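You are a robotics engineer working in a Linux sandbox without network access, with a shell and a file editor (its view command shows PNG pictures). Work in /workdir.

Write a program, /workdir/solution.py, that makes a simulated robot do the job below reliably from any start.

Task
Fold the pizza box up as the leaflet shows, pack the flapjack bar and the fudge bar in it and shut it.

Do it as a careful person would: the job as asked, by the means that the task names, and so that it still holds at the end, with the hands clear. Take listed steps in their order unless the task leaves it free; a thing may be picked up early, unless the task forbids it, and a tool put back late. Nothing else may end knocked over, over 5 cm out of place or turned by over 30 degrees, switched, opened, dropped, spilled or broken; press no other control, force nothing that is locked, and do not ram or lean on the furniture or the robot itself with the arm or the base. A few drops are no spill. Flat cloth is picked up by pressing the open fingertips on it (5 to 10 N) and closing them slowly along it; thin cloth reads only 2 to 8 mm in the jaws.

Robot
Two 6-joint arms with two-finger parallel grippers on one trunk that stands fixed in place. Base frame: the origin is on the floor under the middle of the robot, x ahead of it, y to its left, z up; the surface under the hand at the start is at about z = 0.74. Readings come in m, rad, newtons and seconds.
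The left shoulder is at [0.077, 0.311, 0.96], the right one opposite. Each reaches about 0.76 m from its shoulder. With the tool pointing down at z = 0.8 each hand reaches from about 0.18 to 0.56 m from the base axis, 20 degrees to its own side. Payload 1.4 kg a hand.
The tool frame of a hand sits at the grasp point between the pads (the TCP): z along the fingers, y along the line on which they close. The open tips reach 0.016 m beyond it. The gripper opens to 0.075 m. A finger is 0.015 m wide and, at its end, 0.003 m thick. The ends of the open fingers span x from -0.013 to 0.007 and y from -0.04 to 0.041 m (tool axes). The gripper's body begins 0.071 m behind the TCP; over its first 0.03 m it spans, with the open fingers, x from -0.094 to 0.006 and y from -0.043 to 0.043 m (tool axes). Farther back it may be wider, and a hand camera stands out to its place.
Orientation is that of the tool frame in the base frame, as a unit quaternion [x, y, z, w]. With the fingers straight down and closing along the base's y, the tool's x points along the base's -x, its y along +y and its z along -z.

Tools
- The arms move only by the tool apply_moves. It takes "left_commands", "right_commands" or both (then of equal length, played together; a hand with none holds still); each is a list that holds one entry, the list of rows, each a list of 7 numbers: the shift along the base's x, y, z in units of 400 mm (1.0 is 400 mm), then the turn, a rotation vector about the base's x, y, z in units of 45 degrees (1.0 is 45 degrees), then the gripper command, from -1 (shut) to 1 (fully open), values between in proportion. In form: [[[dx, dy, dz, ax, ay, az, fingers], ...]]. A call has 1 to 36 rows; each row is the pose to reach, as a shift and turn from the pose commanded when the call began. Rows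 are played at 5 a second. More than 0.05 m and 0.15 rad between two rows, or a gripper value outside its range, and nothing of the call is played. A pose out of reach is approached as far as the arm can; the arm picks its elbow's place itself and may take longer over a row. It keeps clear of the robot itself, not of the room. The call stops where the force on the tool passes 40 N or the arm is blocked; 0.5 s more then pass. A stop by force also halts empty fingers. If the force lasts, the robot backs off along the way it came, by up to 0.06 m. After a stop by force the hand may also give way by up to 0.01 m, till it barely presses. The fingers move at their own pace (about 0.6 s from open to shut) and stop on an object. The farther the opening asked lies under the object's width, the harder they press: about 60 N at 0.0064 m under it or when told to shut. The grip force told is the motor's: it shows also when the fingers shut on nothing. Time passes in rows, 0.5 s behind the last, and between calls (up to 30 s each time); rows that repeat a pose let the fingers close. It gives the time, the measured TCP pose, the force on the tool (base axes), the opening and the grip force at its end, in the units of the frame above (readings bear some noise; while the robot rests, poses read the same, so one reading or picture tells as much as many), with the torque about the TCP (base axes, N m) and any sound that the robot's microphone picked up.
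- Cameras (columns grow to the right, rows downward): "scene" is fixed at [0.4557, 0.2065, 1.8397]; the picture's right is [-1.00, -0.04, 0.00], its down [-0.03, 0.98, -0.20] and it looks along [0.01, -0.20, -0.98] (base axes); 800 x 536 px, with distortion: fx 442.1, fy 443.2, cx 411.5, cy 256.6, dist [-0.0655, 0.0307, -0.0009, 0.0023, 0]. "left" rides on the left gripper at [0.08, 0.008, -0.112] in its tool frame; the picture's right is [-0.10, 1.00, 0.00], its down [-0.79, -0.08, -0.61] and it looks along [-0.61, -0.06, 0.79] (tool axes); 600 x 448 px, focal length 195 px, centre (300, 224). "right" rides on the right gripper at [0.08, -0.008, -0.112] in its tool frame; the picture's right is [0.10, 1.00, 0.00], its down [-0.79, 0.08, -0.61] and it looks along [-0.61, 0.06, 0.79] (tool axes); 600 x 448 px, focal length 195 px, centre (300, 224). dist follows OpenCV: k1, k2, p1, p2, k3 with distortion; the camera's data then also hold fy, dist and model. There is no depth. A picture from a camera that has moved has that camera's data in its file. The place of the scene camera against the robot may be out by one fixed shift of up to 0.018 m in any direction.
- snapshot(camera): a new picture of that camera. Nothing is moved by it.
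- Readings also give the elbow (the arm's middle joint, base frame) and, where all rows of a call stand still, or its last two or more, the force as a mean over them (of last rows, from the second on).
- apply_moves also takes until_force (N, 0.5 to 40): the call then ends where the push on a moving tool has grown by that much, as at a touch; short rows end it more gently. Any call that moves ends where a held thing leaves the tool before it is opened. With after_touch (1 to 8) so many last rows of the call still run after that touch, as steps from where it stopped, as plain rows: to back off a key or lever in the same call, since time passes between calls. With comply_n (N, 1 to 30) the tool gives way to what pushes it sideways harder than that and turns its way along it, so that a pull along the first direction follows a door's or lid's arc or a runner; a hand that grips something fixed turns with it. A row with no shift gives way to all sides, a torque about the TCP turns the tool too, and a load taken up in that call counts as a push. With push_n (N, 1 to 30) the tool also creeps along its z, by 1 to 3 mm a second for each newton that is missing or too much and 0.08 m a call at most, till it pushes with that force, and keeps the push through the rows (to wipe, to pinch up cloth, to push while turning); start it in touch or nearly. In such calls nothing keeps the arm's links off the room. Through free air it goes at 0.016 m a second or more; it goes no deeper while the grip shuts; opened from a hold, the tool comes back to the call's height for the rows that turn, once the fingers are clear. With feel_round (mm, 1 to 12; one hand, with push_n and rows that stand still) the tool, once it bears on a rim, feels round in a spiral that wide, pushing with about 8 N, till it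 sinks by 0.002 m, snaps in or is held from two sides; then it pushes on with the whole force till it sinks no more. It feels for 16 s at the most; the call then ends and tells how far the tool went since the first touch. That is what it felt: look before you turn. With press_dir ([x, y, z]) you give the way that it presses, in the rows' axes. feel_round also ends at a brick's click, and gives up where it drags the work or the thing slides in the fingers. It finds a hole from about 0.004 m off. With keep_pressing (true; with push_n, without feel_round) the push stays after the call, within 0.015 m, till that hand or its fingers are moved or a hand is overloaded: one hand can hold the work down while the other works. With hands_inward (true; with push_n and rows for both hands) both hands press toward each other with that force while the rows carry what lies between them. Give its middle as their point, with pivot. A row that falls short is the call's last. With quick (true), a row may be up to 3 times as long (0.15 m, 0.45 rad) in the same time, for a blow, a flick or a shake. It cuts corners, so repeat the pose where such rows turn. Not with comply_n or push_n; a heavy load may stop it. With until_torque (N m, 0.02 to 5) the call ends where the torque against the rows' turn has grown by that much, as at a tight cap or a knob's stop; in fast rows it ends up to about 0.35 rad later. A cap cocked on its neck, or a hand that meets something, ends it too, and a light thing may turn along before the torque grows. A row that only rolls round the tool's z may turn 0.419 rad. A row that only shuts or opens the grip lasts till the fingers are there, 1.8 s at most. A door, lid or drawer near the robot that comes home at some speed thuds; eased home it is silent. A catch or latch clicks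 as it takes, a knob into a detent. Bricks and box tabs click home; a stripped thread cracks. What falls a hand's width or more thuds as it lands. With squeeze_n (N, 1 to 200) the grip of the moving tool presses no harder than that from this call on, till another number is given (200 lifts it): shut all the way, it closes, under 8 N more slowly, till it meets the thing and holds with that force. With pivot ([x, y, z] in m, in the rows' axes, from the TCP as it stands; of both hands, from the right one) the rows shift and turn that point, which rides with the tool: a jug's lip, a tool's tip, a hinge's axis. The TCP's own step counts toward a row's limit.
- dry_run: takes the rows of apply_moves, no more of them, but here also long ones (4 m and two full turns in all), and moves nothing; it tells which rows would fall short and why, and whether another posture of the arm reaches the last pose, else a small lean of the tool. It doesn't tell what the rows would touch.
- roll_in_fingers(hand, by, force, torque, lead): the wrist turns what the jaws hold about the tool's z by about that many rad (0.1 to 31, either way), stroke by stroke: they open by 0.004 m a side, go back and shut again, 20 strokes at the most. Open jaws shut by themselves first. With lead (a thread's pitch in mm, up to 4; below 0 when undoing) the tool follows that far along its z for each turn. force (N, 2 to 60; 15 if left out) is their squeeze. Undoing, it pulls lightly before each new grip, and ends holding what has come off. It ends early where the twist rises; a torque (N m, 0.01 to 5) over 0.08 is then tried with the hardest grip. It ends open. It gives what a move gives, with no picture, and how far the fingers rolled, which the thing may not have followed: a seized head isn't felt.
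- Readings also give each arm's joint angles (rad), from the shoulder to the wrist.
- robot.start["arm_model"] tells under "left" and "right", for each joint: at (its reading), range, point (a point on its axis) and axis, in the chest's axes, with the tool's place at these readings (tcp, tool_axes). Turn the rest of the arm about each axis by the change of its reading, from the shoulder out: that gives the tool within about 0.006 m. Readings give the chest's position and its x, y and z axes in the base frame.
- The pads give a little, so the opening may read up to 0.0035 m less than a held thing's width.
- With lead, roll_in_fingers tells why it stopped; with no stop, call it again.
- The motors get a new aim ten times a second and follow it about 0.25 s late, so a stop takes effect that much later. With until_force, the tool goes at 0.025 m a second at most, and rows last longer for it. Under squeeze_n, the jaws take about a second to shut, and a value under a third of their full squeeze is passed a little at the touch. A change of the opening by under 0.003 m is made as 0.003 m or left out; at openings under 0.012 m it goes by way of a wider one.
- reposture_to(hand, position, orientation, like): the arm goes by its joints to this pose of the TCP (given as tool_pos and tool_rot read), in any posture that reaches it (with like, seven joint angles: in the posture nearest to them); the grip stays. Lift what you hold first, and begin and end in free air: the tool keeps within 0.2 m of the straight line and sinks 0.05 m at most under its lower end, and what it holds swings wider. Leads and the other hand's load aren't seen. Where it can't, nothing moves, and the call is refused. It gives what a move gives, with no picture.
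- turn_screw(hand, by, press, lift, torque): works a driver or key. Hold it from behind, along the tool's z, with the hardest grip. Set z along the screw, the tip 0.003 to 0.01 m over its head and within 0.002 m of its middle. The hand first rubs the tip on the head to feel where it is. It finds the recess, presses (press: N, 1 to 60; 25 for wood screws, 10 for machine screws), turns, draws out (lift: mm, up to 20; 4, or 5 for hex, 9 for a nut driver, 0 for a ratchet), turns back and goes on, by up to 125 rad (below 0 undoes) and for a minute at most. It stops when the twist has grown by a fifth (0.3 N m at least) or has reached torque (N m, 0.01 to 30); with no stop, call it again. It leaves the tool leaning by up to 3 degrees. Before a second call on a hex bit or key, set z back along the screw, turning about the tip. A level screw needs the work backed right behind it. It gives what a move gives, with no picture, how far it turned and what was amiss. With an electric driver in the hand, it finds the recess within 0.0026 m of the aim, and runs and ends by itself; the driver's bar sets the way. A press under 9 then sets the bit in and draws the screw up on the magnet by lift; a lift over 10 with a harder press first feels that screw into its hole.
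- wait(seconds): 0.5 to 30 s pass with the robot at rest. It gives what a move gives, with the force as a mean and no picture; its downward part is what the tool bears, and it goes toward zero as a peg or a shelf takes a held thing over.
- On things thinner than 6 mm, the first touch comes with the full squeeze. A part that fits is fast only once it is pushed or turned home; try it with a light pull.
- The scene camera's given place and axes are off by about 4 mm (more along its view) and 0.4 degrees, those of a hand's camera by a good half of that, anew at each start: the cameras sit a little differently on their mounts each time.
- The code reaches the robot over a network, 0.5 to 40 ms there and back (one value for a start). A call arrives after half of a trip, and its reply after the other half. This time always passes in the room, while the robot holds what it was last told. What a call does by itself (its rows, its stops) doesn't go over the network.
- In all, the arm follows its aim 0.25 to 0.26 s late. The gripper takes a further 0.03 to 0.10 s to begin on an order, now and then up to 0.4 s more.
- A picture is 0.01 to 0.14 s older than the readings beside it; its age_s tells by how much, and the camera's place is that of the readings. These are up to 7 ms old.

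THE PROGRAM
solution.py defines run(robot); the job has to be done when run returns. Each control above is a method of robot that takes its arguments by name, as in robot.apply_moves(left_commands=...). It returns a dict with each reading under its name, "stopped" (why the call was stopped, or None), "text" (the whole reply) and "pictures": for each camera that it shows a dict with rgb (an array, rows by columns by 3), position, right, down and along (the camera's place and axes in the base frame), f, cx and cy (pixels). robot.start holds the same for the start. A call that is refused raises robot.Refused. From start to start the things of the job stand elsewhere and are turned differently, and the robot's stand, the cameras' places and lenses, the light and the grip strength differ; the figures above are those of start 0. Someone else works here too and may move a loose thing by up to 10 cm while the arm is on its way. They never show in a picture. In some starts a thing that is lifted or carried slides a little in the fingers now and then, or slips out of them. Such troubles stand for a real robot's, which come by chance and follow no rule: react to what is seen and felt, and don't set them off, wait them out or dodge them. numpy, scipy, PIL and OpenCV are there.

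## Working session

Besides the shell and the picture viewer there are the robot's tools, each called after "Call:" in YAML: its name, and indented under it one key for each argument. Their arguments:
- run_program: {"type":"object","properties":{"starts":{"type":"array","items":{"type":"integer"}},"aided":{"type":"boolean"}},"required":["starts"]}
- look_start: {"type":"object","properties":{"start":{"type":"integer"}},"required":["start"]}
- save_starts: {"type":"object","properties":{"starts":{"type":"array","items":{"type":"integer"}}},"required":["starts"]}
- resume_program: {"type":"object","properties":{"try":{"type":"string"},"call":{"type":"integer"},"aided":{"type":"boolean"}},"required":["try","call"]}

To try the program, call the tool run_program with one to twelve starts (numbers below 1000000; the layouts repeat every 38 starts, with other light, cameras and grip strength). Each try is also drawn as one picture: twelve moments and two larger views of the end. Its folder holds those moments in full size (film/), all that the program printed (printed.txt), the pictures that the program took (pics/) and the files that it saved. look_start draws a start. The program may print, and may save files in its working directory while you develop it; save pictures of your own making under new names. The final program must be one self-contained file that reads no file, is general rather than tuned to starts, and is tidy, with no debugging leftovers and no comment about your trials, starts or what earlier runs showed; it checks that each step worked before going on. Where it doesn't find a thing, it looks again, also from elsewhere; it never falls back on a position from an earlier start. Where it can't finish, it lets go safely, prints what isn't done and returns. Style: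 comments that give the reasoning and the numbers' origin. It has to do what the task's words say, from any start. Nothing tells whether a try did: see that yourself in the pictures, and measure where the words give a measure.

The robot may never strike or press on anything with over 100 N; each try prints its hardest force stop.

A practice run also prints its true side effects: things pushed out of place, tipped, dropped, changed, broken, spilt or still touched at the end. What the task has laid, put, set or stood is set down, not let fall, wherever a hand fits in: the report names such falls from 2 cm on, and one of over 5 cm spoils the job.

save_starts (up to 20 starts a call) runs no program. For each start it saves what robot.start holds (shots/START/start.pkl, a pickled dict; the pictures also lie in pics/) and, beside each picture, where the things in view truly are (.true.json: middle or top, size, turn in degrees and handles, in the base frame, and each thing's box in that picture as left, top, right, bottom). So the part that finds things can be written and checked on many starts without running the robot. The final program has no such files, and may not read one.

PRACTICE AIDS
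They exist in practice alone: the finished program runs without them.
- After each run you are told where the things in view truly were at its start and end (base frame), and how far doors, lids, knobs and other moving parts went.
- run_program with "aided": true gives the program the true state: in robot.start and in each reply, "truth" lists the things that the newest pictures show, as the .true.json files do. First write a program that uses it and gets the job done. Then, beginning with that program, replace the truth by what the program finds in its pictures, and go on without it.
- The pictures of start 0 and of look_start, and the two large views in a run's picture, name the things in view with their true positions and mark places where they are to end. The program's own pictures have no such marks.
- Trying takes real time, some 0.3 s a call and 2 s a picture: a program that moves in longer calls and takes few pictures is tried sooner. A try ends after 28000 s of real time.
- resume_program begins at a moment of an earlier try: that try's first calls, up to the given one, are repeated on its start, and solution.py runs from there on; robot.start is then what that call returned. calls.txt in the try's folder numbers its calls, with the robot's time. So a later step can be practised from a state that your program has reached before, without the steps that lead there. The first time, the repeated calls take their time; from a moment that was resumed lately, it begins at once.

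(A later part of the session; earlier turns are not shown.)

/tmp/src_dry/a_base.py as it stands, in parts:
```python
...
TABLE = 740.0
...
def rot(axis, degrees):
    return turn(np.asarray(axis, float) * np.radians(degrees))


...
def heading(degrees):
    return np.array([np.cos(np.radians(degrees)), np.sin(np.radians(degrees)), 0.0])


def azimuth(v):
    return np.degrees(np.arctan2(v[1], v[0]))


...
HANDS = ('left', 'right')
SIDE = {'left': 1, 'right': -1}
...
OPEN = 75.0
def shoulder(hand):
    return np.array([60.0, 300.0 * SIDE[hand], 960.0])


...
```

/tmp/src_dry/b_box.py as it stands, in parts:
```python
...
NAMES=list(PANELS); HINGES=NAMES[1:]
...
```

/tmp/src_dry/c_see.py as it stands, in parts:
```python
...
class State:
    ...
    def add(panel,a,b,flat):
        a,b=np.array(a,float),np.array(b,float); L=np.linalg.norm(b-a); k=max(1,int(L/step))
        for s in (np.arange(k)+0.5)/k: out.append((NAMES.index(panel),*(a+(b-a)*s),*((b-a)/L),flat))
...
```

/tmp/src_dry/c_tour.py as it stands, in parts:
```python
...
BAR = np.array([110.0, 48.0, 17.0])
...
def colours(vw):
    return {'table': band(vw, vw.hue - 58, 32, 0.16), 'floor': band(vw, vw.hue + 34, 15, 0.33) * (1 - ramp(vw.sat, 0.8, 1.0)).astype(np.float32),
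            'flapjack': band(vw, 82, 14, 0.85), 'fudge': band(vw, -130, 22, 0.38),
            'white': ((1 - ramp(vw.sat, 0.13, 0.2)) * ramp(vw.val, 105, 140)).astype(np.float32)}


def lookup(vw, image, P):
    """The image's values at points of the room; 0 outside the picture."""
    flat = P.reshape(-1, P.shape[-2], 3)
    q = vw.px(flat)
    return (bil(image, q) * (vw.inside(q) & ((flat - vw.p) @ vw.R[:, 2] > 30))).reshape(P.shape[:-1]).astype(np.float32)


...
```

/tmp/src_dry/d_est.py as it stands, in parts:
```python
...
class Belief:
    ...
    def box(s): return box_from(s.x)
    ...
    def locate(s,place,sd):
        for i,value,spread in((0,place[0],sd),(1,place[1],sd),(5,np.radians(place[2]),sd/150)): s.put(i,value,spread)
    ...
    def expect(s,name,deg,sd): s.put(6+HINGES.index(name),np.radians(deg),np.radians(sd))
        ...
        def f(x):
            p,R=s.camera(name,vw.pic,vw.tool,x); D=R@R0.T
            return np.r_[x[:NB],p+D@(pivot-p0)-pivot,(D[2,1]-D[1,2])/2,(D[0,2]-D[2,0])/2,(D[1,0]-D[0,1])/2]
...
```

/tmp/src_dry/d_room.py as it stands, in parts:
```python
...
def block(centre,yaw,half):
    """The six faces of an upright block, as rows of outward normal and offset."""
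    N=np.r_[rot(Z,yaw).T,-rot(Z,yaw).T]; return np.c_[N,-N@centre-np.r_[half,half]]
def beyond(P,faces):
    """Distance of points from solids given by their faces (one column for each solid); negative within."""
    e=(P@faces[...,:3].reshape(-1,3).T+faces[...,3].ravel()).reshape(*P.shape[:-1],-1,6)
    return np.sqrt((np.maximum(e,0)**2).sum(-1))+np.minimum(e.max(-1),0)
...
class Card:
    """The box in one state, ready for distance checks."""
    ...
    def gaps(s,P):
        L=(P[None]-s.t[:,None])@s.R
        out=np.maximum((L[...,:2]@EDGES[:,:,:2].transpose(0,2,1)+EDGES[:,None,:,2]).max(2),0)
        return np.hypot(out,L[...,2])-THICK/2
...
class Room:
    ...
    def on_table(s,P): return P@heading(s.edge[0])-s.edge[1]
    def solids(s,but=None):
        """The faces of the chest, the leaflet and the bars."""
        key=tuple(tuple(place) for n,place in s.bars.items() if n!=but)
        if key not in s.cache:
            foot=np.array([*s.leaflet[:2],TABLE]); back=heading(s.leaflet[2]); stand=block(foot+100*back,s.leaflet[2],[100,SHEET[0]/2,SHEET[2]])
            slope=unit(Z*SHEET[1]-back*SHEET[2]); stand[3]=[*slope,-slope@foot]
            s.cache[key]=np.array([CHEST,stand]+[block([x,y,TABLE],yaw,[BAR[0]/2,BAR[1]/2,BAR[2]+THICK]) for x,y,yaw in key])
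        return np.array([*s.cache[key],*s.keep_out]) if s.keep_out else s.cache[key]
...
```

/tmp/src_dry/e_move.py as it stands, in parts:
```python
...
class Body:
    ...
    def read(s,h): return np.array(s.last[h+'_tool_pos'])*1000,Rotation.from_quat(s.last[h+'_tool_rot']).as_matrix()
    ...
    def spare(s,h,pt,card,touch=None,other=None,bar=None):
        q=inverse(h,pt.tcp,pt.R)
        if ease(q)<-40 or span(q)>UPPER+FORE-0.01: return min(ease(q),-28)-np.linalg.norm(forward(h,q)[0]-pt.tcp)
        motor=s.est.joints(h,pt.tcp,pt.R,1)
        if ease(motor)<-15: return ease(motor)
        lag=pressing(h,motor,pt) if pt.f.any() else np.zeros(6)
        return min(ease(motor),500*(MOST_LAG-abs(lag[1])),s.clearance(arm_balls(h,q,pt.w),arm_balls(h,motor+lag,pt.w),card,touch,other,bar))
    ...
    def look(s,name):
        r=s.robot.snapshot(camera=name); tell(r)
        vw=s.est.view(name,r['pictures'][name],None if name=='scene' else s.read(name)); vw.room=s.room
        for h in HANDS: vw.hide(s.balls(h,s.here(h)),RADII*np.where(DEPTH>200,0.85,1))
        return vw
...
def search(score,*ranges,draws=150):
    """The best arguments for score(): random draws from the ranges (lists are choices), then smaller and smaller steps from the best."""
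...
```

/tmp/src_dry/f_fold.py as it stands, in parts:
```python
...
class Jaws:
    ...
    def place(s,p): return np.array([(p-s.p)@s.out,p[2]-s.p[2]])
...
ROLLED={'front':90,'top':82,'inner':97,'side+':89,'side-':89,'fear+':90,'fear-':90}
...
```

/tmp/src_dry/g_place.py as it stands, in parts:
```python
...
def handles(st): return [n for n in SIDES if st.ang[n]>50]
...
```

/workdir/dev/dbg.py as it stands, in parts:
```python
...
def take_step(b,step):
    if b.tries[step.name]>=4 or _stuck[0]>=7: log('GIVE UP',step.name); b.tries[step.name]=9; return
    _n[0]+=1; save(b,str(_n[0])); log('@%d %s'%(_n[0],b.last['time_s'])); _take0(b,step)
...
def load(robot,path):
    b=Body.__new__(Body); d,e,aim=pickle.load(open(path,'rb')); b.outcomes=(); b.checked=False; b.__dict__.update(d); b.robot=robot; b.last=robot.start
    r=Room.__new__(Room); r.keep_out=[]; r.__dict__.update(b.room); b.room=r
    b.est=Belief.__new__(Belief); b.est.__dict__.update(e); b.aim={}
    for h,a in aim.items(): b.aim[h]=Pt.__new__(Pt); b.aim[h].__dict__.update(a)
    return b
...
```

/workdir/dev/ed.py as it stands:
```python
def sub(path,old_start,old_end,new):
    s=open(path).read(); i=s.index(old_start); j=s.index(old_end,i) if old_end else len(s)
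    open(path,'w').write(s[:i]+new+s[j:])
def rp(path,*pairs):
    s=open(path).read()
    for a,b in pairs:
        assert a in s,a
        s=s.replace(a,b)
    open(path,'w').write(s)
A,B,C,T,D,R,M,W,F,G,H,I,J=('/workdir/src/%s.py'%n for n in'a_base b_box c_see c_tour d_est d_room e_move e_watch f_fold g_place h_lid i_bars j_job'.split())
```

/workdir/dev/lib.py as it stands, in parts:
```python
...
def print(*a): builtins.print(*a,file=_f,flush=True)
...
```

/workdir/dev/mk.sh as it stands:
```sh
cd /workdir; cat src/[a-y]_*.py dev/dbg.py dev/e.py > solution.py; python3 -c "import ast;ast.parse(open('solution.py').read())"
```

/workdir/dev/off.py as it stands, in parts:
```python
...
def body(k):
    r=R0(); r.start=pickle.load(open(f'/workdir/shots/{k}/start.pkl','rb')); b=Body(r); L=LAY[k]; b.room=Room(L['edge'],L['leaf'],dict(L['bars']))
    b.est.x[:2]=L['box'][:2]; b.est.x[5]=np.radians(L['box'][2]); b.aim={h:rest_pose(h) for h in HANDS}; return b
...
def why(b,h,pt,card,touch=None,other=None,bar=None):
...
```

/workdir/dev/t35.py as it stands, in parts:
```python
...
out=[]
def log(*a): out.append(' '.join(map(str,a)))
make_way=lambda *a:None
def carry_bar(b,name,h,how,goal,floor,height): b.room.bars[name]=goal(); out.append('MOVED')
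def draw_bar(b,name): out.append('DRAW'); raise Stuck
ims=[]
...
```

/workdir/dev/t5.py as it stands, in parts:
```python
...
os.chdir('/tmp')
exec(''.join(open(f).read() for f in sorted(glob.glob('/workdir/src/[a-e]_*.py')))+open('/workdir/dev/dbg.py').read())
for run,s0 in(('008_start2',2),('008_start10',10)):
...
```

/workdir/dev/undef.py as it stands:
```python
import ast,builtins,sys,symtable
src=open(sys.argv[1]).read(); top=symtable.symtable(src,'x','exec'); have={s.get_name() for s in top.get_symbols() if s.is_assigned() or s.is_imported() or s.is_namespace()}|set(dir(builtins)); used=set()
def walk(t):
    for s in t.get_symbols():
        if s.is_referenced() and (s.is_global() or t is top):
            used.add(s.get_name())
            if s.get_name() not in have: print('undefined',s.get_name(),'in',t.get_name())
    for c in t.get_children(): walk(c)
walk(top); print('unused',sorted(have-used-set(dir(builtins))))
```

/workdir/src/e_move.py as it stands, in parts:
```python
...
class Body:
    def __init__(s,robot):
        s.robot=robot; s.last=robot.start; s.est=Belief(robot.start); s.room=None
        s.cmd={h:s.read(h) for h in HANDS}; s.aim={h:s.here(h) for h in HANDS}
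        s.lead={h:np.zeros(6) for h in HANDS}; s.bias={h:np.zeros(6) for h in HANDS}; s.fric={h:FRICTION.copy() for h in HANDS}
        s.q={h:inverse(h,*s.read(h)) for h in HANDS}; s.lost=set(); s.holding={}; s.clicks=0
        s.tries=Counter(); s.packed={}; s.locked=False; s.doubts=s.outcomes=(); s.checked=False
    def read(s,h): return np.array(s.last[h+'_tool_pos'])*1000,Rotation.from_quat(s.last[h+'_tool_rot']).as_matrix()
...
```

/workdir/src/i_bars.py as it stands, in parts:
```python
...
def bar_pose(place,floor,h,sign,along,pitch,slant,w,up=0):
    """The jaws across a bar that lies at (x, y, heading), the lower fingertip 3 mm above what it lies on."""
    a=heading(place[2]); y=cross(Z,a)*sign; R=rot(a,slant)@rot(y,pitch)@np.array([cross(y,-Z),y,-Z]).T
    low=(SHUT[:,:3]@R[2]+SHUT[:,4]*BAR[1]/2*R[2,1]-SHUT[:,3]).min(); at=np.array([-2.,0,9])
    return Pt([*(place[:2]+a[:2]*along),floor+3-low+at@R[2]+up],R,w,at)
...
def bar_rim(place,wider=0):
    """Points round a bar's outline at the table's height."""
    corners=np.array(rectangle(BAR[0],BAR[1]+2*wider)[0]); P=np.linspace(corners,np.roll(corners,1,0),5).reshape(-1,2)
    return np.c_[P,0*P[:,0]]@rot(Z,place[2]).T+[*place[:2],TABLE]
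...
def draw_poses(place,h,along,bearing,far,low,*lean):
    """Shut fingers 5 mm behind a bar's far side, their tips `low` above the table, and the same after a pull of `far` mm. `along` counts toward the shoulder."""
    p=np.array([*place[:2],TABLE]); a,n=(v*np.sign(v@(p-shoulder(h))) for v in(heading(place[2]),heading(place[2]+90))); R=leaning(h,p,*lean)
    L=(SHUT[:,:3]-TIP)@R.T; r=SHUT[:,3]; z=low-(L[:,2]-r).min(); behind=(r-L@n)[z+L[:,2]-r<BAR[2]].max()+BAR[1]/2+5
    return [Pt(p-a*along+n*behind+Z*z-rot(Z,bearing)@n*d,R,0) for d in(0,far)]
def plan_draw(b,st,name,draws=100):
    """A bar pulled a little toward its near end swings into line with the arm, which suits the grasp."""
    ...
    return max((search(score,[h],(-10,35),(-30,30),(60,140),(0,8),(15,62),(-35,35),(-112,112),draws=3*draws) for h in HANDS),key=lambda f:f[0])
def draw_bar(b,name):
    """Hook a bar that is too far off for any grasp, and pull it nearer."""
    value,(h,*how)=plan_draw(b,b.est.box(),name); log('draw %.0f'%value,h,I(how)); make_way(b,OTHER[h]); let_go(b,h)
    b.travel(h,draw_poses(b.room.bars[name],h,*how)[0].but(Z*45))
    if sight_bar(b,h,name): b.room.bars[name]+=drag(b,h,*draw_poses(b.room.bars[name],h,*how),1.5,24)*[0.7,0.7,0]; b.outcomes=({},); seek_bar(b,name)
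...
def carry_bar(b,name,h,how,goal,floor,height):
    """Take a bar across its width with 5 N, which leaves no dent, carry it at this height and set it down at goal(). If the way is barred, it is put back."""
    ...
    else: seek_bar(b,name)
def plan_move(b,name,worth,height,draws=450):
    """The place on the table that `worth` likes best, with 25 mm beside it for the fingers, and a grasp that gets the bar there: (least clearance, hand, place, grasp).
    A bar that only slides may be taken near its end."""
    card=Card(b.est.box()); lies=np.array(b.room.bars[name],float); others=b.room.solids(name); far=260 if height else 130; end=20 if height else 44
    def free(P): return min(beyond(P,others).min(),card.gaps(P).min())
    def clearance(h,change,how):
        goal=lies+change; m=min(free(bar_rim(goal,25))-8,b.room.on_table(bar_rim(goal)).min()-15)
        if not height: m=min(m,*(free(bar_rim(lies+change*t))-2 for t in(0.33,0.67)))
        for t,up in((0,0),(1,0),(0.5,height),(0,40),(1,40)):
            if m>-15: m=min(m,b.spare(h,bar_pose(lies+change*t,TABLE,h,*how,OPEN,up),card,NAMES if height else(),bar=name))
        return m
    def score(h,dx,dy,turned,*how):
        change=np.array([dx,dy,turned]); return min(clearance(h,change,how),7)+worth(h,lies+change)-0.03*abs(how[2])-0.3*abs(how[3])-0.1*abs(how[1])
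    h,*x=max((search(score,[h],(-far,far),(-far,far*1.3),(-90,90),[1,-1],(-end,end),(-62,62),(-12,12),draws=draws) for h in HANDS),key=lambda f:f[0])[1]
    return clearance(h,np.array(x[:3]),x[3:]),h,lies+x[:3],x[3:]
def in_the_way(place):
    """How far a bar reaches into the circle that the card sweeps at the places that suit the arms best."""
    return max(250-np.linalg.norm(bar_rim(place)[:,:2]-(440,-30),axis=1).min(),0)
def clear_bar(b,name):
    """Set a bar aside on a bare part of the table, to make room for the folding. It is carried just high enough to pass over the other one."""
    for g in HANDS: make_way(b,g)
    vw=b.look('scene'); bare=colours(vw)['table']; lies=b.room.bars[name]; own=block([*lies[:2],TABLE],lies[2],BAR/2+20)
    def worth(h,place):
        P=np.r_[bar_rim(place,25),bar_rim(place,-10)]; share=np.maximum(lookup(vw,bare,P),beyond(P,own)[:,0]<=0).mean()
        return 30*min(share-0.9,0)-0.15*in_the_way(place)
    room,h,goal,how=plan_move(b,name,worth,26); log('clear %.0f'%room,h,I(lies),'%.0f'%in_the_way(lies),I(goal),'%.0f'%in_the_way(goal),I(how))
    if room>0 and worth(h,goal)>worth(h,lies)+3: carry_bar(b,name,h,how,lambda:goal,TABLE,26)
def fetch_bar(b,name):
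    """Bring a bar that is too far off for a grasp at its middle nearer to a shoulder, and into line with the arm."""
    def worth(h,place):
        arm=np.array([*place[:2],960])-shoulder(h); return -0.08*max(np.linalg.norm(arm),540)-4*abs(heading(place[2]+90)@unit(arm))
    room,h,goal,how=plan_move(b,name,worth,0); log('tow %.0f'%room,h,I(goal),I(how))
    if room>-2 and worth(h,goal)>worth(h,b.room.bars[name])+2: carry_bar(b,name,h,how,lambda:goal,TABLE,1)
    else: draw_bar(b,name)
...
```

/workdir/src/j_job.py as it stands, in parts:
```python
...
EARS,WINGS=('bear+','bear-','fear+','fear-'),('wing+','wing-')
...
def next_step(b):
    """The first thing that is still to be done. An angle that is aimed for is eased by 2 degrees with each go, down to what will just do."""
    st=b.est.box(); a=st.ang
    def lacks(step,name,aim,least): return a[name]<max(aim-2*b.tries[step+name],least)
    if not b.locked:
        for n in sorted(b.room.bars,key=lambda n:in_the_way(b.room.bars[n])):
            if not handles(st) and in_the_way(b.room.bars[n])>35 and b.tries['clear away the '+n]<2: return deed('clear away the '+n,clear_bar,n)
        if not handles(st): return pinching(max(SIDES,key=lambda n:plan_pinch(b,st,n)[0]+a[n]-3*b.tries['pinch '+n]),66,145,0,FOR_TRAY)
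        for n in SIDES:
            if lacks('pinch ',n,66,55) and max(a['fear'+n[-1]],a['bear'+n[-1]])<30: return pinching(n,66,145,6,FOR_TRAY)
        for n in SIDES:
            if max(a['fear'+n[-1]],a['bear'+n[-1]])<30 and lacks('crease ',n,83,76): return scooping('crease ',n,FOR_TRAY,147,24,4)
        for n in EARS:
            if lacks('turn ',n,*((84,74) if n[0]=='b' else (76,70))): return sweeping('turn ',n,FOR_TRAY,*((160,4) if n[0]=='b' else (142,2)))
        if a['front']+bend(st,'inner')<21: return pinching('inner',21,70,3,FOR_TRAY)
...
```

```bash
cd /workdir; cat > /tmp/e4.py <<'EOF'
exec(open('/workdir/dev/ed.py').read())
Ip='/workdir/src/i_bars.py'
sub(Ip,'def plan_move','def in_the_way','''def plan_move(b,name,worth,height):
    """A grasp, and the place on the table that `worth` likes best among those it can reach, with 25 mm beside the bar for the fingers: (least clearance, hand, place, grasp).
    A bar that only slides may be taken near its end."""
    card=Card(b.est.box()); lies=np.array(b.room.bars[name],float); others=b.room.solids(name); far,end=(260,20) if height else (130,44); best=(-np.inf,-np.inf,None,None,None)
    def free(P): return min(beyond(P,others).min(),card.gaps(P).min())
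    def reach(place,h,how,*ups): return min(b.spare(h,bar_pose(place,TABLE,h,*how,OPEN,up),card,NAMES if height else(),bar=name) for up in ups)
    def merit(room,how): return min(room,7)-0.03*abs(how[2])-0.3*abs(how[3])-2*abs(how[1])/end
    def clearance(h,change,how):
        goal=lies+change; m=min(free(bar_rim(goal,25))-8,b.room.on_table(bar_rim(goal)).min()-15)
        if not height: m=min(m,*(free(bar_rim(lies+change*t))-2 for t in(0.33,0.67)))
        return m if m<-15 else min(m,reach(goal,h,how,0,40),reach(lies+change/2,h,how,height))
    for h in HANDS:
        for sign in(1,-1):
            value,how=search(lambda *x:merit(reach(lies,h,x,0,40),x),[sign],(-end,end),(-62,62),(-12,12),draws=120)
            if value<-12: continue
            start=reach(lies,h,how,0,40); value,change=search(lambda *x:merit(min(start,clearance(h,x,how)),how)+worth(h,lies+x),(-far,far),(-far,1.3*far),(-90,90),draws=400) 
            best=max(best,(value,min(start,clearance(h,change,how)),h,lies+change,how),key=lambda f:f[0])
    return best[1:]
'''.replace("lies+change/2","lies+np.divide(change,2)").replace("lies+change*t","lies+np.multiply(change,t)").replace(" \n","\n"))
rp(Ip,("""log('clear %.0f'%room,h,I(lies),'%.0f'%in_the_way(lies),I(goal),'%.0f'%in_the_way(goal),I(how))
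    if room>0 and worth(h,goal)>worth(h,lies)+3: carry_bar(b,name,h,how,lambda:goal,TABLE,26)""","""log('clear %.0f'%room,h,I(lies),'%.0f'%in_the_way(lies),*(h and (I(goal),'%.0f'%in_the_way(goal),I(how)) or()))
    if room>-1 and worth(h,goal)>worth(h,lies)+3: carry_bar(b,name,h,how,lambda:goal,TABLE,26)
    elif room<=-1 and in_the_way(lies)>70: fetch_bar(b,name)"""),
("log('tow %.0f'%room,h,I(goal),I(how))","log('tow %.0f'%room,*(h and (h,I(goal),I(how)) or()))"))
rp(J,("b.tries['clear away the '+n]<2","b.tries['clear away the '+n]<3"))
EOF
python3 /tmp/e4.py; python3 - <<'EOF'
s=open('/workdir/dev/t35.py').read()
s=s.replace("def draw_bar(b,name): out.append('DRAW'); raise Stuck","""def draw_bar(b,name):
    v,(h,*how)=plan_draw(b,b.est.box(),name); a,z=draw_poses(b.room.bars[name],h,*how); d=z.tcp-a.tcp; p=np.array(b.room.bars[name],float)+d*0.8; p[2]+=0.6*((azimuth(d)-p[2]+90)%180-90); b.room.bars[name]=p; out.append('DRAW%.0f%s '%(v,h[0])+I(p))""")
open('/workdir/dev/t35.py','w').write(s)
EOF
export OMP_NUM_THREADS=1 OPENBLAS_NUM_THREADS=1; python3 dev/t35.py 11 10 34 28 24 13 21 > /tmp/a.log 2>&1 & python3 dev/t35.py 31 29 8 25 33 9 3; wait; cat /tmp/a.log
```

```text
31 c2 l 662,-33,-43 84 688,129,-52 0 1,-20,-45,9* | c4 l 579,79,-151 131 639,244,-142 0 -1,1,-31,-0* | P6 | P3 5s
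29 c8 r 642,1,-149 106 710,-182,-164 0 -1,0,-45,-0* | c10 l 417,118,-122 156 579,242,-115 0 1,0,-1,0* | P6 | P1 7s
8 c10 r 618,-24,30 132 687,-253,12 0 1,-1,-37,-0* | P4 | P-24 | tow -inf | DRAW10l 572,172,-175 | P5 7s
25 c3 l 565,117,-134 112 633,288,-118 0 1,-0,49,-0* | c9 l 485,147,31 121 530,207,43 57 1,-0,-1,-0* | c8 l 530,207,43 57 536,201,32 59 1,1,-3,-0 | c7 l 530,207,43 57 533,199,33 61 1,0,-0,0 | P7 | P5 14s
33 c6 l 660,70,-165 66 666,283,-224 0 -1,2,-46,2* | c12 l 558,104,-144 130 558,259,-234 0 -1,-0,-21,0* | P6 | P5 8s
9 c7 l 570,179,94 62 590,232,107 2 1,0,6,0* | P6 | P-19 | tow -inf | DRAW6l 613,65,47 | P-11 7s
3 c6 r 674,19,-139 71 681,8,-150 66 -1,19,-48,2 | c6 r 674,19,-139 71 689,-13,-140 59 -1,18,-48,8 | c6 r 674,19,-139 71 688,-9,-136 58 -1,20,-47,8 | c7 l 592,110,-95 99 661,191,-41 0 1,0,-38,7* | P4 | P-9 | tow -0 r 585,-111,-100 -1,8,-51,2* | P1 11s
11 c13 l 502,139,-36 101 565,219,-120 27 1,-1,-2,-0* | c4 r 599,2,-126 143 665,-136,-151 51 -1,-0,-38,0* | c7 r 665,-136,-151 51 572,65,-137 143 -1,-3,-37,4 | c4 r 665,-136,-151 51 666,-131,-142 46 -1,-3,-38,4 | P7 | P-1 | tow 7 r 594,-131,-103 -1,-17,-41,2* | P6 9s
10 c8 l 584,187,-2 36 604,233,18 0 1,-1,-19,0* | P7 | P-12 | tow -8 l 587,217,-9 1,-3,-54,-5 | DRAW0l 701,148,-51 | P3 7s
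34 c8 l 586,119,-119 101 607,201,-202 0 -1,0,-25,8* | c9 r 607,-99,18 126 404,-357,51 0 1,0,-26,-0* | P7 | P-8 | tow 7 r 395,-351,48 1,-43,-42,-3 | DRAW15r 345,-348,15 | P-17 12s
28 c-inf None 677,-158,107 36 | c-inf None 677,-158,107 36 | c-inf None 677,-158,107 36 | c13 l 535,74,81 168 629,186,149 0 -1,0,-28,0* | P6 | P-74 | tow -inf | DRAW9r 595,-179,159 | P7 8s
24 c7 r 640,-6,-104 85 705,-112,-133 15 -1,5,-48,11* | c12 l 496,137,18 122 564,263,108 0 1,0,0,-0* | P6 | P3 6s
13 c12 l 459,143,-34 117 559,271,-89 0 1,0,2,0* | P6 | P-55 | tow -inf | DRAW-4l 634,9,-31 | P-0 5s
21 c-8 r 703,18,-155 42 741,-97,-154 0 -1,16,-53,-2 | c-inf None 703,18,-155 42 | c-5 r 703,18,-155 42 746,-99,-173 0 -1,19,-53,-6 | P7 | P-14 | tow -6 r 581,-112,-88 -1,18,-54,8 | DRAW-3r 702,-58,-117 | P-14 9s
```

```bash
cd /workdir; cat > /tmp/t.py <<'EOF'
exec(open('/workdir/dev/off.py').read())
for k,h in((10,'left'),(21,'right'),(21,'left')):
    b=body(k); b.est.locate((440,-20,88),1)
    for n,a in {**ROLLED,'back':22,'bear+':90,'bear-':90,'wing+':90,'wing-':90,'flap':58}.items(): b.est.expect(n,a,0.1)
    del b.room.bars['flapjack']; card=Card(b.est.box()); lies=np.array(b.room.bars['fudge'],float)
    for al in(-44,-20,20,44):
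        v,how=search(lambda *x:b.spare(h,bar_pose(lies,TABLE,h,*x,OPEN),card,(),bar='fudge'),[1,-1],[al],(-75,75),(-25,25),draws=150)
        print(k,h,'%.0f'%v,I(how),why(b,h,bar_pose(lies,TABLE,h,*how,OPEN),card,(),bar='fudge'))
EOF
python3 /tmp/t.py
```

```text
10 left -3 1,-44,-38,-25 front@134:-3 reach:-0
10 left -4 1,-20,-45,-25 top@134:-4 reach:1
10 left -9 1,20,-57,-25 table@134:-9 reach:-8
10 left -15 1,44,-75,-6 table@134:-62 reach:-14
21 right -33 -1,-44,-75,-14 table@134:-57 reach:-29
21 right -16 -1,-20,-68,24 table@134:-34 reach:-15
21 right -6 -1,20,-53,-19 side-@134:-6 reach:-1
21 right -16 -1,44,-44,-25 side-@134:-19 reach:-16
21 left -33 -1,-44,-71,25 table@134:-41 reach:-29
21 left -15 -1,-20,-65,25 table@134:-27 reach:-15
21 left -8 -1,20,-56,21 side-@134:-8 table@134:-7
21 left -12 -1,44,-36,25 side-@134:-12 reach:-11
```

```bash
cd /workdir; cat > /tmp/e5.py <<'EOF'
exec(open('/workdir/dev/ed.py').read())
Ip='/workdir/src/i_bars.py'
sub(Ip,'def plan_move','def fetch_bar','''def bar_reach(b,name,place,h,how,card,*ups):
    """The least clearance of a grasp at these heights. The fingers may touch the card while it lies flat."""
    return min(b.spare(h,bar_pose(place,TABLE,h,*how,OPEN,up),card,() if b.locked else NAMES,bar=name) for up in ups)
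def grasps(b,name,card,end):
    """The best grasp of a bar where it lies, no further than `end` off its middle, for each hand and either way round: (clearance, hand, grasp)."""
    lies=np.array(b.room.bars[name],float)
    for h in HANDS:
        for sign in(1,-1):
            def score(*how): return min(bar_reach(b,name,lies,h,how,card,0,40),7)-0.3*abs(how[3])-2*abs(how[1])/end
            how=search(score,[sign],(-end,end),(-62,62),(-10,10),draws=120)[1]; yield bar_reach(b,name,lies,h,how,card,0,40),h,how
def plan_move(b,name,worth,height,later):
    """The place on the table that `worth` likes best, with 25 mm beside the bar for the fingers and within reach when the card stands as in `later`: (least clearance, hand, place, grasp).
    A bar that only slides may be taken near its end."""
    card=Card(b.est.box()); lies=np.array(b.room.bars[name],float); others=b.room.solids(name); far,end=(300,20) if height else (130,44); found=[(-np.inf,-np.inf,None,None,None)]
    def free(P): return min(beyond(P,others).min(),card.gaps(P).min())
    def clearance(h,change,how):
        goal=lies+change; m=min(free(bar_rim(goal,25))-8,b.room.on_table(bar_rim(goal)).min()-15)
        if not height: m=min(m,*(free(bar_rim(lies+change*t))-2 for t in(0.33,0.67)))
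        for place,state,ups in((goal,later,(0,40)),(lies,card,(0,40)),(lies+change/2,card,(height,))):
            if m>-15: m=min(m,bar_reach(b,name,place,h,how,state,*ups))
        return m
    for room,h,(sign,along,pitch,slant) in grasps(b,name,card,end):
        def score(dx,dy,turned,pitch): change=np.array([dx,dy,turned]); return min(clearance(h,change,(sign,along,pitch,slant)),7)+worth(h,lies+change)-0.02*abs(pitch)
        if room<-6: continue
        value,(*change,pitch)=search(score,(-far,far),(-far,far),(-90,90),(pitch-4,pitch+4) if room<12 else (max(pitch-45,-60),min(pitch+45,60)),draws=500); how=(sign,along,pitch,slant)
        found.append((value-0.3*abs(slant),clearance(h,np.array(change),how),h,lies+change,how))
    return max(found,key=lambda f:f[0])[1:]
def in_the_way(place):
    """How far a bar reaches into the two circles that the tray and the lid sweep at the places that suit the arms best."""
    return max(0,*(r-np.linalg.norm(bar_rim(place)[:,:2]-c,axis=1).min() for c,r in(((440,-30),250),((330,-300),220))))
def clear_bar(b,name):
    """While the blank is flat, see that a bar lies out of the way of the folding, and where a hand can take it past the folded box. It is set on a bare part of the table, and carried just high enough to pass over the other one."""
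    for g in HANDS: make_way(b,g)
    lies=b.room.bars[name]; own=block([*lies[:2],TABLE],lies[2],BAR/2+20); later=Card(State([440,-20,TABLE],rot(Z,88),{**ROLLED,'back':22})); reach=max(room for room,_,_ in grasps(b,name,later,20))
    if reach>2 and in_the_way(lies)<35: return b.cleared.add(name)
    vw=b.look('scene'); bare=colours(vw)['table']
    def worth(h,place):
        P=np.r_[bar_rim(place,25),bar_rim(place,-10)]; share=np.maximum(lookup(vw,bare,P),beyond(P,own)[:,0]<=0).mean()
        return 30*min(share-0.9,0)-0.15*in_the_way(place)
    room,h,goal,how=plan_move(b,name,worth,26,later); log('clear %.0f'%room,h,I(lies),'%.0f/%.0f'%(in_the_way(lies),reach),*(h and (I(goal),'%.0f'%in_the_way(goal),I(how)) or()))
    if room>-1 and worth(h,goal)+min(room,3)>worth(h,lies)+min(reach,3)+3: carry_bar(b,name,h,how,lambda:goal,TABLE,26)
    elif room<=-1 and(reach<0 or in_the_way(lies)>70): fetch_bar(b,name)
    else: b.cleared.add(name)
''')
rp(Ip,("plan_move(b,name,worth,0);","plan_move(b,name,worth,0,Card(b.est.box()));"))
rp(J,("if not handles(st) and in_the_way(b.room.bars[n])>35 and b.tries['clear away the '+n]<3","if not handles(st) and n not in b.cleared and b.tries['clear away the '+n]<4"))
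rp(M,("s.packed={}; s.locked=False","s.cleared=set(); s.packed={}; s.locked=False"))
rp('/workdir/dev/dbg.py',("b.outcomes=(); b.checked=False;","b.outcomes=(); b.checked=False; b.cleared=set();"),("b.tries[step.name]>=4 or","b.tries[step.name]>=5 or"))
EOF
python3 /tmp/e5.py; sed -i 's/^    b.est.locate((440,-20,88),1)/    b.est.locate((440,-20,88),1); b.locked=True/' dev/t35.py; export OMP_NUM_THREADS=1 OPENBLAS_NUM_THREADS=1; python3 dev/t35.py 11 10 34 28 24 13 21 > /tmp/a.log 2>&1 & python3 dev/t35.py 31 29 8 25 9 3 2 19 27; wait; cat /tmp/a.log
```

```text
31 c3 l 662,-33,-43 84/-10 706,252,3 0 1,-20,-45,10* | c8 l 579,79,-151 131/7 688,152,-192 0 -1,0,-41,-0* | P4 | P4 8s
29 c5 r 642,1,-149 106/0 701,-121,-167 33 -1,-1,-46,0* | c11 l 417,118,-122 156/24 575,211,-211 0 -1,-0,-13,-0* | P6 | P1 10s
8 c-inf None 673,123,-129 31/-15 | tow -inf | DRAW10l 578,176,-177 | c7 l 578,176,-177 52/24 634,220,-157 0 -1,-0,-30,-0* | c9 r 618,-24,30 132/7 636,-251,51 0 1,0,-37,-0* | P6 | P5 10s
25 c3 l 565,117,-134 112/-0 637,268,-119 0 1,1,51,0* | c7 l 485,147,31 121/24 696,147,-6 0 1,-0,-43,-0* | P4 | P5 12s
9 c-inf None 670,77,99 30/-15 | tow -inf | DRAW6l 601,64,46 | c7 l 570,179,94 62/22 591,228,184 0 -1,1,-20,0* | c4 r 601,64,46 123/8 704,-157,39 0 1,1,-49,0* | P7 | P3 13s
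3 c-15 r 674,19,-139 71/1 889,-202,-96 0 -1,18,-47,6 | tow 7 r 657,10,-146 -1,30,-47,-0* | c-15 r 657,10,-146 90/-6 661,210,-172 0 -1,10,-43,-0 | tow -8 r 527,-76,-154 -1,6,-46,1 | DRAW-8l 652,73,-110 | c-inf None 652,73,-110 69/-15 | tow -8 r 540,-57,-153 -1,44,-51,8 | DRAW-13l 621,109,-74 | c-inf None 621,109,-74 59/-9 | tow -17 l 497,63,-21 -1,-44,50,-2 | DRAW-15l 544,30,-110 | c8 l 592,110,-95 99/8 667,206,-48 0 1,-0,-44,7* | P4 | P0 | tow 4 l 597,152,-20 1,-44,-39,9* | P7 30s
2 c-inf None 683,70,73 39/-37 | tow -inf | DRAW1l 627,118,113 | c9 l 627,118,113 44/11 690,154,176 0 -1,1,-42,-0* | P4 | P4 7s
19 P5 | P3 2s
27 c-inf None 723,187,107 0/-53 | tow -inf | DRAW5l 614,212,143 | c5 l 604,123,158 66/7 725,253,157 0 -1,7,-48,-1* | P3 | P6 6s
11 c7 l 502,139,-36 101/24 591,225,-32 0 1,0,-42,-0* | c7 r 599,2,-126 143/4 704,-105,-165 35 -1,-0,-47,0* | c2 r 704,-105,-165 35/6 703,-104,-160 35 -1,10,-46,0 | P7 | P0 | tow 5 r 626,-84,-107 -1,13,-44,0* | P-7 11s
10 c5 l 717,48,-7 22/-7 639,332,12 0 1,-19,-50,-9* | c9 l 584,187,-2 36/23 557,236,-9 0 1,-0,-15,0* | P7 | P6 8s
34 c7 l 586,119,-119 101/7 610,203,-202 0 -1,0,-29,8* | c6 r 607,-99,18 126/15 468,175,4 71 1,-0,-48,-0* | c7 l 468,175,4 71/24 483,195,-4 47 1,-0,6,0* | c4 r 483,195,-4 47/20 736,-105,-2 3 1,-17,-51,10* | P7 | P-19 | tow 7 r 700,-67,33 1,-25,-49,8* | P3 20s
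28 c-inf None 677,-158,107 36/-68 | tow -inf | DRAW5r 629,-151,146 | c-3 r 629,-151,146 80/7 660,-244,140 0 -1,0,-41,0 | tow 7 r 663,-208,189 -1,-0,-39,-0 | DRAW1r 622,-263,110 | c11 l 535,74,81 168/21 638,199,170 0 -1,-0,-27,-0* | P6 | P5 19s
24 c7 r 640,-6,-104 85/8 710,-98,-131 14 -1,16,-49,8* | c15 l 496,137,18 122/24 567,274,88 0 1,-0,0,0* | P7 | P-18 | tow 8 r 605,-96,-106 -1,29,-48,5* | P-0 11s
13 c-inf None 693,10,-80 18/-46 | tow -inf | DRAW0l 591,36,-40 | c17 l 459,143,-34 117/18 534,280,49 0 1,0,-0,0* | c7 l 591,36,-40 125/8 633,204,-19 0 1,-0,-28,-0* | P7 | P5 10s
21 c-4 r 703,18,-155 42/-6 746,-118,-158 0 -1,20,-53,-7 | tow 7 r 673,-112,-167 -1,44,-48,5* | c5 r 673,-112,-167 62/-2 690,-149,-132 8 -1,-0,-48,-0* | P7 | P4 9s
```

```bash
cd /workdir; cat > /tmp/e6.py <<'EOF'
exec(open('/workdir/dev/ed.py').read())
Ip='/workdir/src/i_bars.py'
sub(Ip,'def bar_reach','def in_the_way','''def bar_reach(b,name,place,h,how,card,*ups): return min(b.spare(h,bar_pose(place,TABLE,h,*how,OPEN,up),card,('base','lid','back'),bar=name) for up in ups)
def grasps(b,name,card,end):
    """The best grasp of a bar where it lies, no further than `end` off its middle, for each hand and either way round: (clearance, hand, grasp)."""
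    lies=np.array(b.room.bars[name],float)
    for h in HANDS:
        for sign in(1,-1):
            def score(*how): return min(bar_reach(b,name,lies,h,how,card,0,40),7)-0.3*abs(how[3])-2*abs(how[1])/end
            how=search(score,[sign],(-end,end),(-62,62),(-10,10),draws=120)[1]; yield bar_reach(b,name,lies,h,how,card,0,40),h,how
def plan_move(b,name,worth,height,later):
    """The place on the table that `worth` likes best, with 25 mm beside the bar for the fingers and within reach when the card stands as in `later`: (least clearance, hand, place, grasp).
    A bar that only slides may be taken near its end."""
    card=Card(b.est.box()); lies=np.array(b.room.bars[name],float); others=b.room.solids(name); found=[(-np.inf,-np.inf,None,None,None)]
    def free(P): return min(beyond(P,others).min(),card.gaps(P).min())
    def clearance(h,goal,how):
        m=min(free(bar_rim(goal,25))-4,b.room.on_table(bar_rim(goal)).min()-10)
        if not height: m=min(m,*(free(bar_rim(lies+(goal-lies)*t)) for t in(0.25,0.5,0.75)))
        for place,state,ups in((goal,later,(0,40)),(lies,card,(0,40)),((lies+goal)/2,card,(height,))):
            if m>-15: m=min(m,bar_reach(b,name,place,h,how,state,*ups))
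        return m
    for room,h,(sign,along,pitch,slant) in grasps(b,name,card,20 if height else 44):
        def move(far,az,turned,pitch): return np.array([*(shoulder(h)+far*heading(az))[:2],lies[2]+turned]),(sign,along,pitch,slant)
        def score(*x): goal,how=move(*x); return min(clearance(h,goal,how),7)+worth(h,goal)-0.02*abs(how[2])-0.01*np.linalg.norm(goal-lies)
        if room<-4: continue
        value,x=search(score,(380,690),np.sort([-35*SIDE[h],20*SIDE[h]]),(-90,90),(pitch-4,pitch+4) if room<12 else (max(pitch-45,-60),min(pitch+45,60)),draws=600); goal,how=move(*x)
        found.append((value-0.3*abs(slant),clearance(h,goal,how),h,goal,how))
    return max(found,key=lambda f:f[0])[1:]
'''.replace("np.sort([-35*SIDE[h],20*SIDE[h]])","(-35,20) if h=='left' else (-20,35)"))
rp(Ip,("{**ROLLED,'back':22})); reach","{**ROLLED,'back':22,'flap':60,**dict.fromkeys(EARS+WINGS,90)})); reach"),
("return 30*min(share-0.9,0)-0.15*in_the_way(place)","return 30*min(share-0.9,0)-0.15*in_the_way(place)-0.06*max(np.linalg.norm((shoulder(h)-[*place[:2],0])[:2])-600,0)"),
("    elif room<=-1 and(reach<0 or in_the_way(lies)>70): fetch_bar(b,name)","    elif reach<-1 and room<=-1: fetch_bar(b,name)"),
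("if room>-1 and worth(h,goal)+min(room,3)>worth(h,lies)+min(reach,3)+3:","if room>-1 and worth(h,goal)+min(room,3)>min(reach,3)-0.15*in_the_way(lies)+2:"))
rp(J,("key=lambda n:in_the_way(b.room.bars[n])","key=lambda n:-b.room.bars[n][1]"))
EOF
python3 /tmp/e6.py; export OMP_NUM_THREADS=1 OPENBLAS_NUM_THREADS=1; python3 dev/t35.py 11 10 34 28 24 13 21 22 36 > /tmp/a.log 2>&1 & python3 dev/t35.py 31 29 8 25 9 3 2 27 15 12; wait; cat /tmp/a.log
```

```text
31 c15 l 579,79,-151 131/8 637,169,-214 0 -1,-0,-31,-0* | c2 l 662,-33,-43 84/-6 668,271,30 0 1,-13,-50,-2* | P5 | P5 10s
29 c9 l 417,118,-122 156/11 571,217,-38 0 1,0,-11,0* | c8 r 642,1,-149 106/1 704,-174,-158 1 -1,6,-46,0* | P7 | P4 14s
8 c-inf None 673,123,-129 31/-15 | tow -inf | DRAW10l 572,172,-175 | c9 l 572,172,-175 59/23 632,200,-192 0 -1,-0,-26,-0* | c8 r 618,-24,30 132/1 653,-213,48 0 1,0,-42,-0* | P3 | P5 13s
25 c7 l 485,147,31 121/7 575,249,46 0 1,-4,-43,0* | c8 l 565,117,-134 112/11 644,172,-207 0 -1,-0,-30,0* | P3 | P6 16s
9 c8 l 570,179,94 62/16 594,212,131 0 -1,1,-20,0* | c-inf None 670,77,99 30/-15 | tow -inf | DRAW8l 573,88,144 | c7 l 573,88,144 99/6 683,275,177 0 -1,0,-37,-0* | P5 | P5 13s
3 c8 l 592,110,-95 99/8 643,163,-59 0 1,-0,-46,7* | c-4 r 674,19,-139 71/0 726,-123,-145 0 -1,20,-50,-1 | P5 | P-5 | tow 0 r 589,-189,-87 -1,6,-50,8* | P0 14s
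2 c-inf None 683,70,73 39/-37 | tow -inf | DRAW1l 615,117,116 | c7 l 615,117,116 52/15 679,326,184 0 -1,-0,-43,-0* | P6 | P5 9s
27 c-inf None 723,187,107 0/-52 | tow -inf | DRAW2l 651,197,146 | c7 l 604,123,158 66/7 655,296,162 0 -1,0,-34,0* | P6 | P5 8s
15 c11 l 591,108,-151 104/8 643,162,-216 0 -1,0,-40,-0* | c8 l 470,36,-6 205/-2 678,273,8 0 1,-0,-35,-0* | P5 | P5 14s
12 c7 l 540,-28,136 201/6 642,157,136 0 -1,-0,-43,9* | c11 r 672,-162,-21 40/3 656,-246,-45 0 1,-1,-45,-0* | P5 | P5 13s
11 c9 l 502,139,-36 101/17 572,210,-32 0 1,0,-42,-0* | c7 r 599,2,-126 143/-3 651,-124,-126 48 -1,0,-40,-0* | c7 r 651,-124,-126 48/7 698,-125,-162 32 -1,1,-44,-0 | P6 | P5 11s
10 c10 l 584,187,-2 36/20 581,220,-12 0 1,-0,-16,0* | c1 l 717,48,-7 22/-1 652,293,-46 0 1,-20,-50,-4* | P7 | P3 9s
34 c8 l 586,119,-119 101/8 628,195,-193 0 -1,-1,-38,8* | c10 r 607,-99,18 126/11 646,-105,59 58 1,-1,-43,0* | c7 r 646,-105,59 58/8 646,-109,59 57 1,-0,-42,0 | P5 | P5 16s
28 c13 l 535,74,81 168/8 630,175,130 0 -1,-1,-31,0* | c-inf None 677,-158,107 36/-68 | tow -inf | DRAW5r 629,-151,146 | c7 r 629,-151,146 80/10 693,-243,175 0 -1,-0,-38,0* | P5 | P3 15s
24 c8 l 496,137,18 122/10 517,237,-7 0 1,-0,0,-0* | c7 r 640,-6,-104 85/9 654,-161,-125 23 -1,19,-48,9* | P6 | P4 11s
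13 c13 l 459,143,-34 117/20 521,234,-21 0 1,-0,0,0* | c-inf None 693,10,-80 18/-46 | tow -inf | DRAW-1l 586,23,-36 | c12 l 586,23,-36 140/7 634,170,-33 0 1,-0,-30,0* | P7 | P6 11s
21 c-inf None 703,18,-155 42/-7 | tow 7 r 624,-190,-171 -1,44,-48,-8* | c7 r 624,-190,-171 57/7 611,-201,-219 64 -1,-0,-27,0 | P6 | P1 9s
22 c12 l 506,96,-142 168/6 536,230,-200 0 -1,-0,-3,-0* | c7 l 581,-79,174 159/10 656,251,125 0 -1,2,-45,-0* | P4 | P7 16s
36 c13 l 485,116,-30 125/7 528,231,-18 0 1,0,-3,-0* | c7 l 537,-71,82 172/7 648,247,113 0 1,16,32,-5* | P7 | P4 14s
```

```bash
cd /workdir; : > dev/e.py; sh dev/mk.sh; python3 dev/undef.py solution.py
```

```text
unused ['I1', 'box_state', 'finger', 'only', 'run']
```

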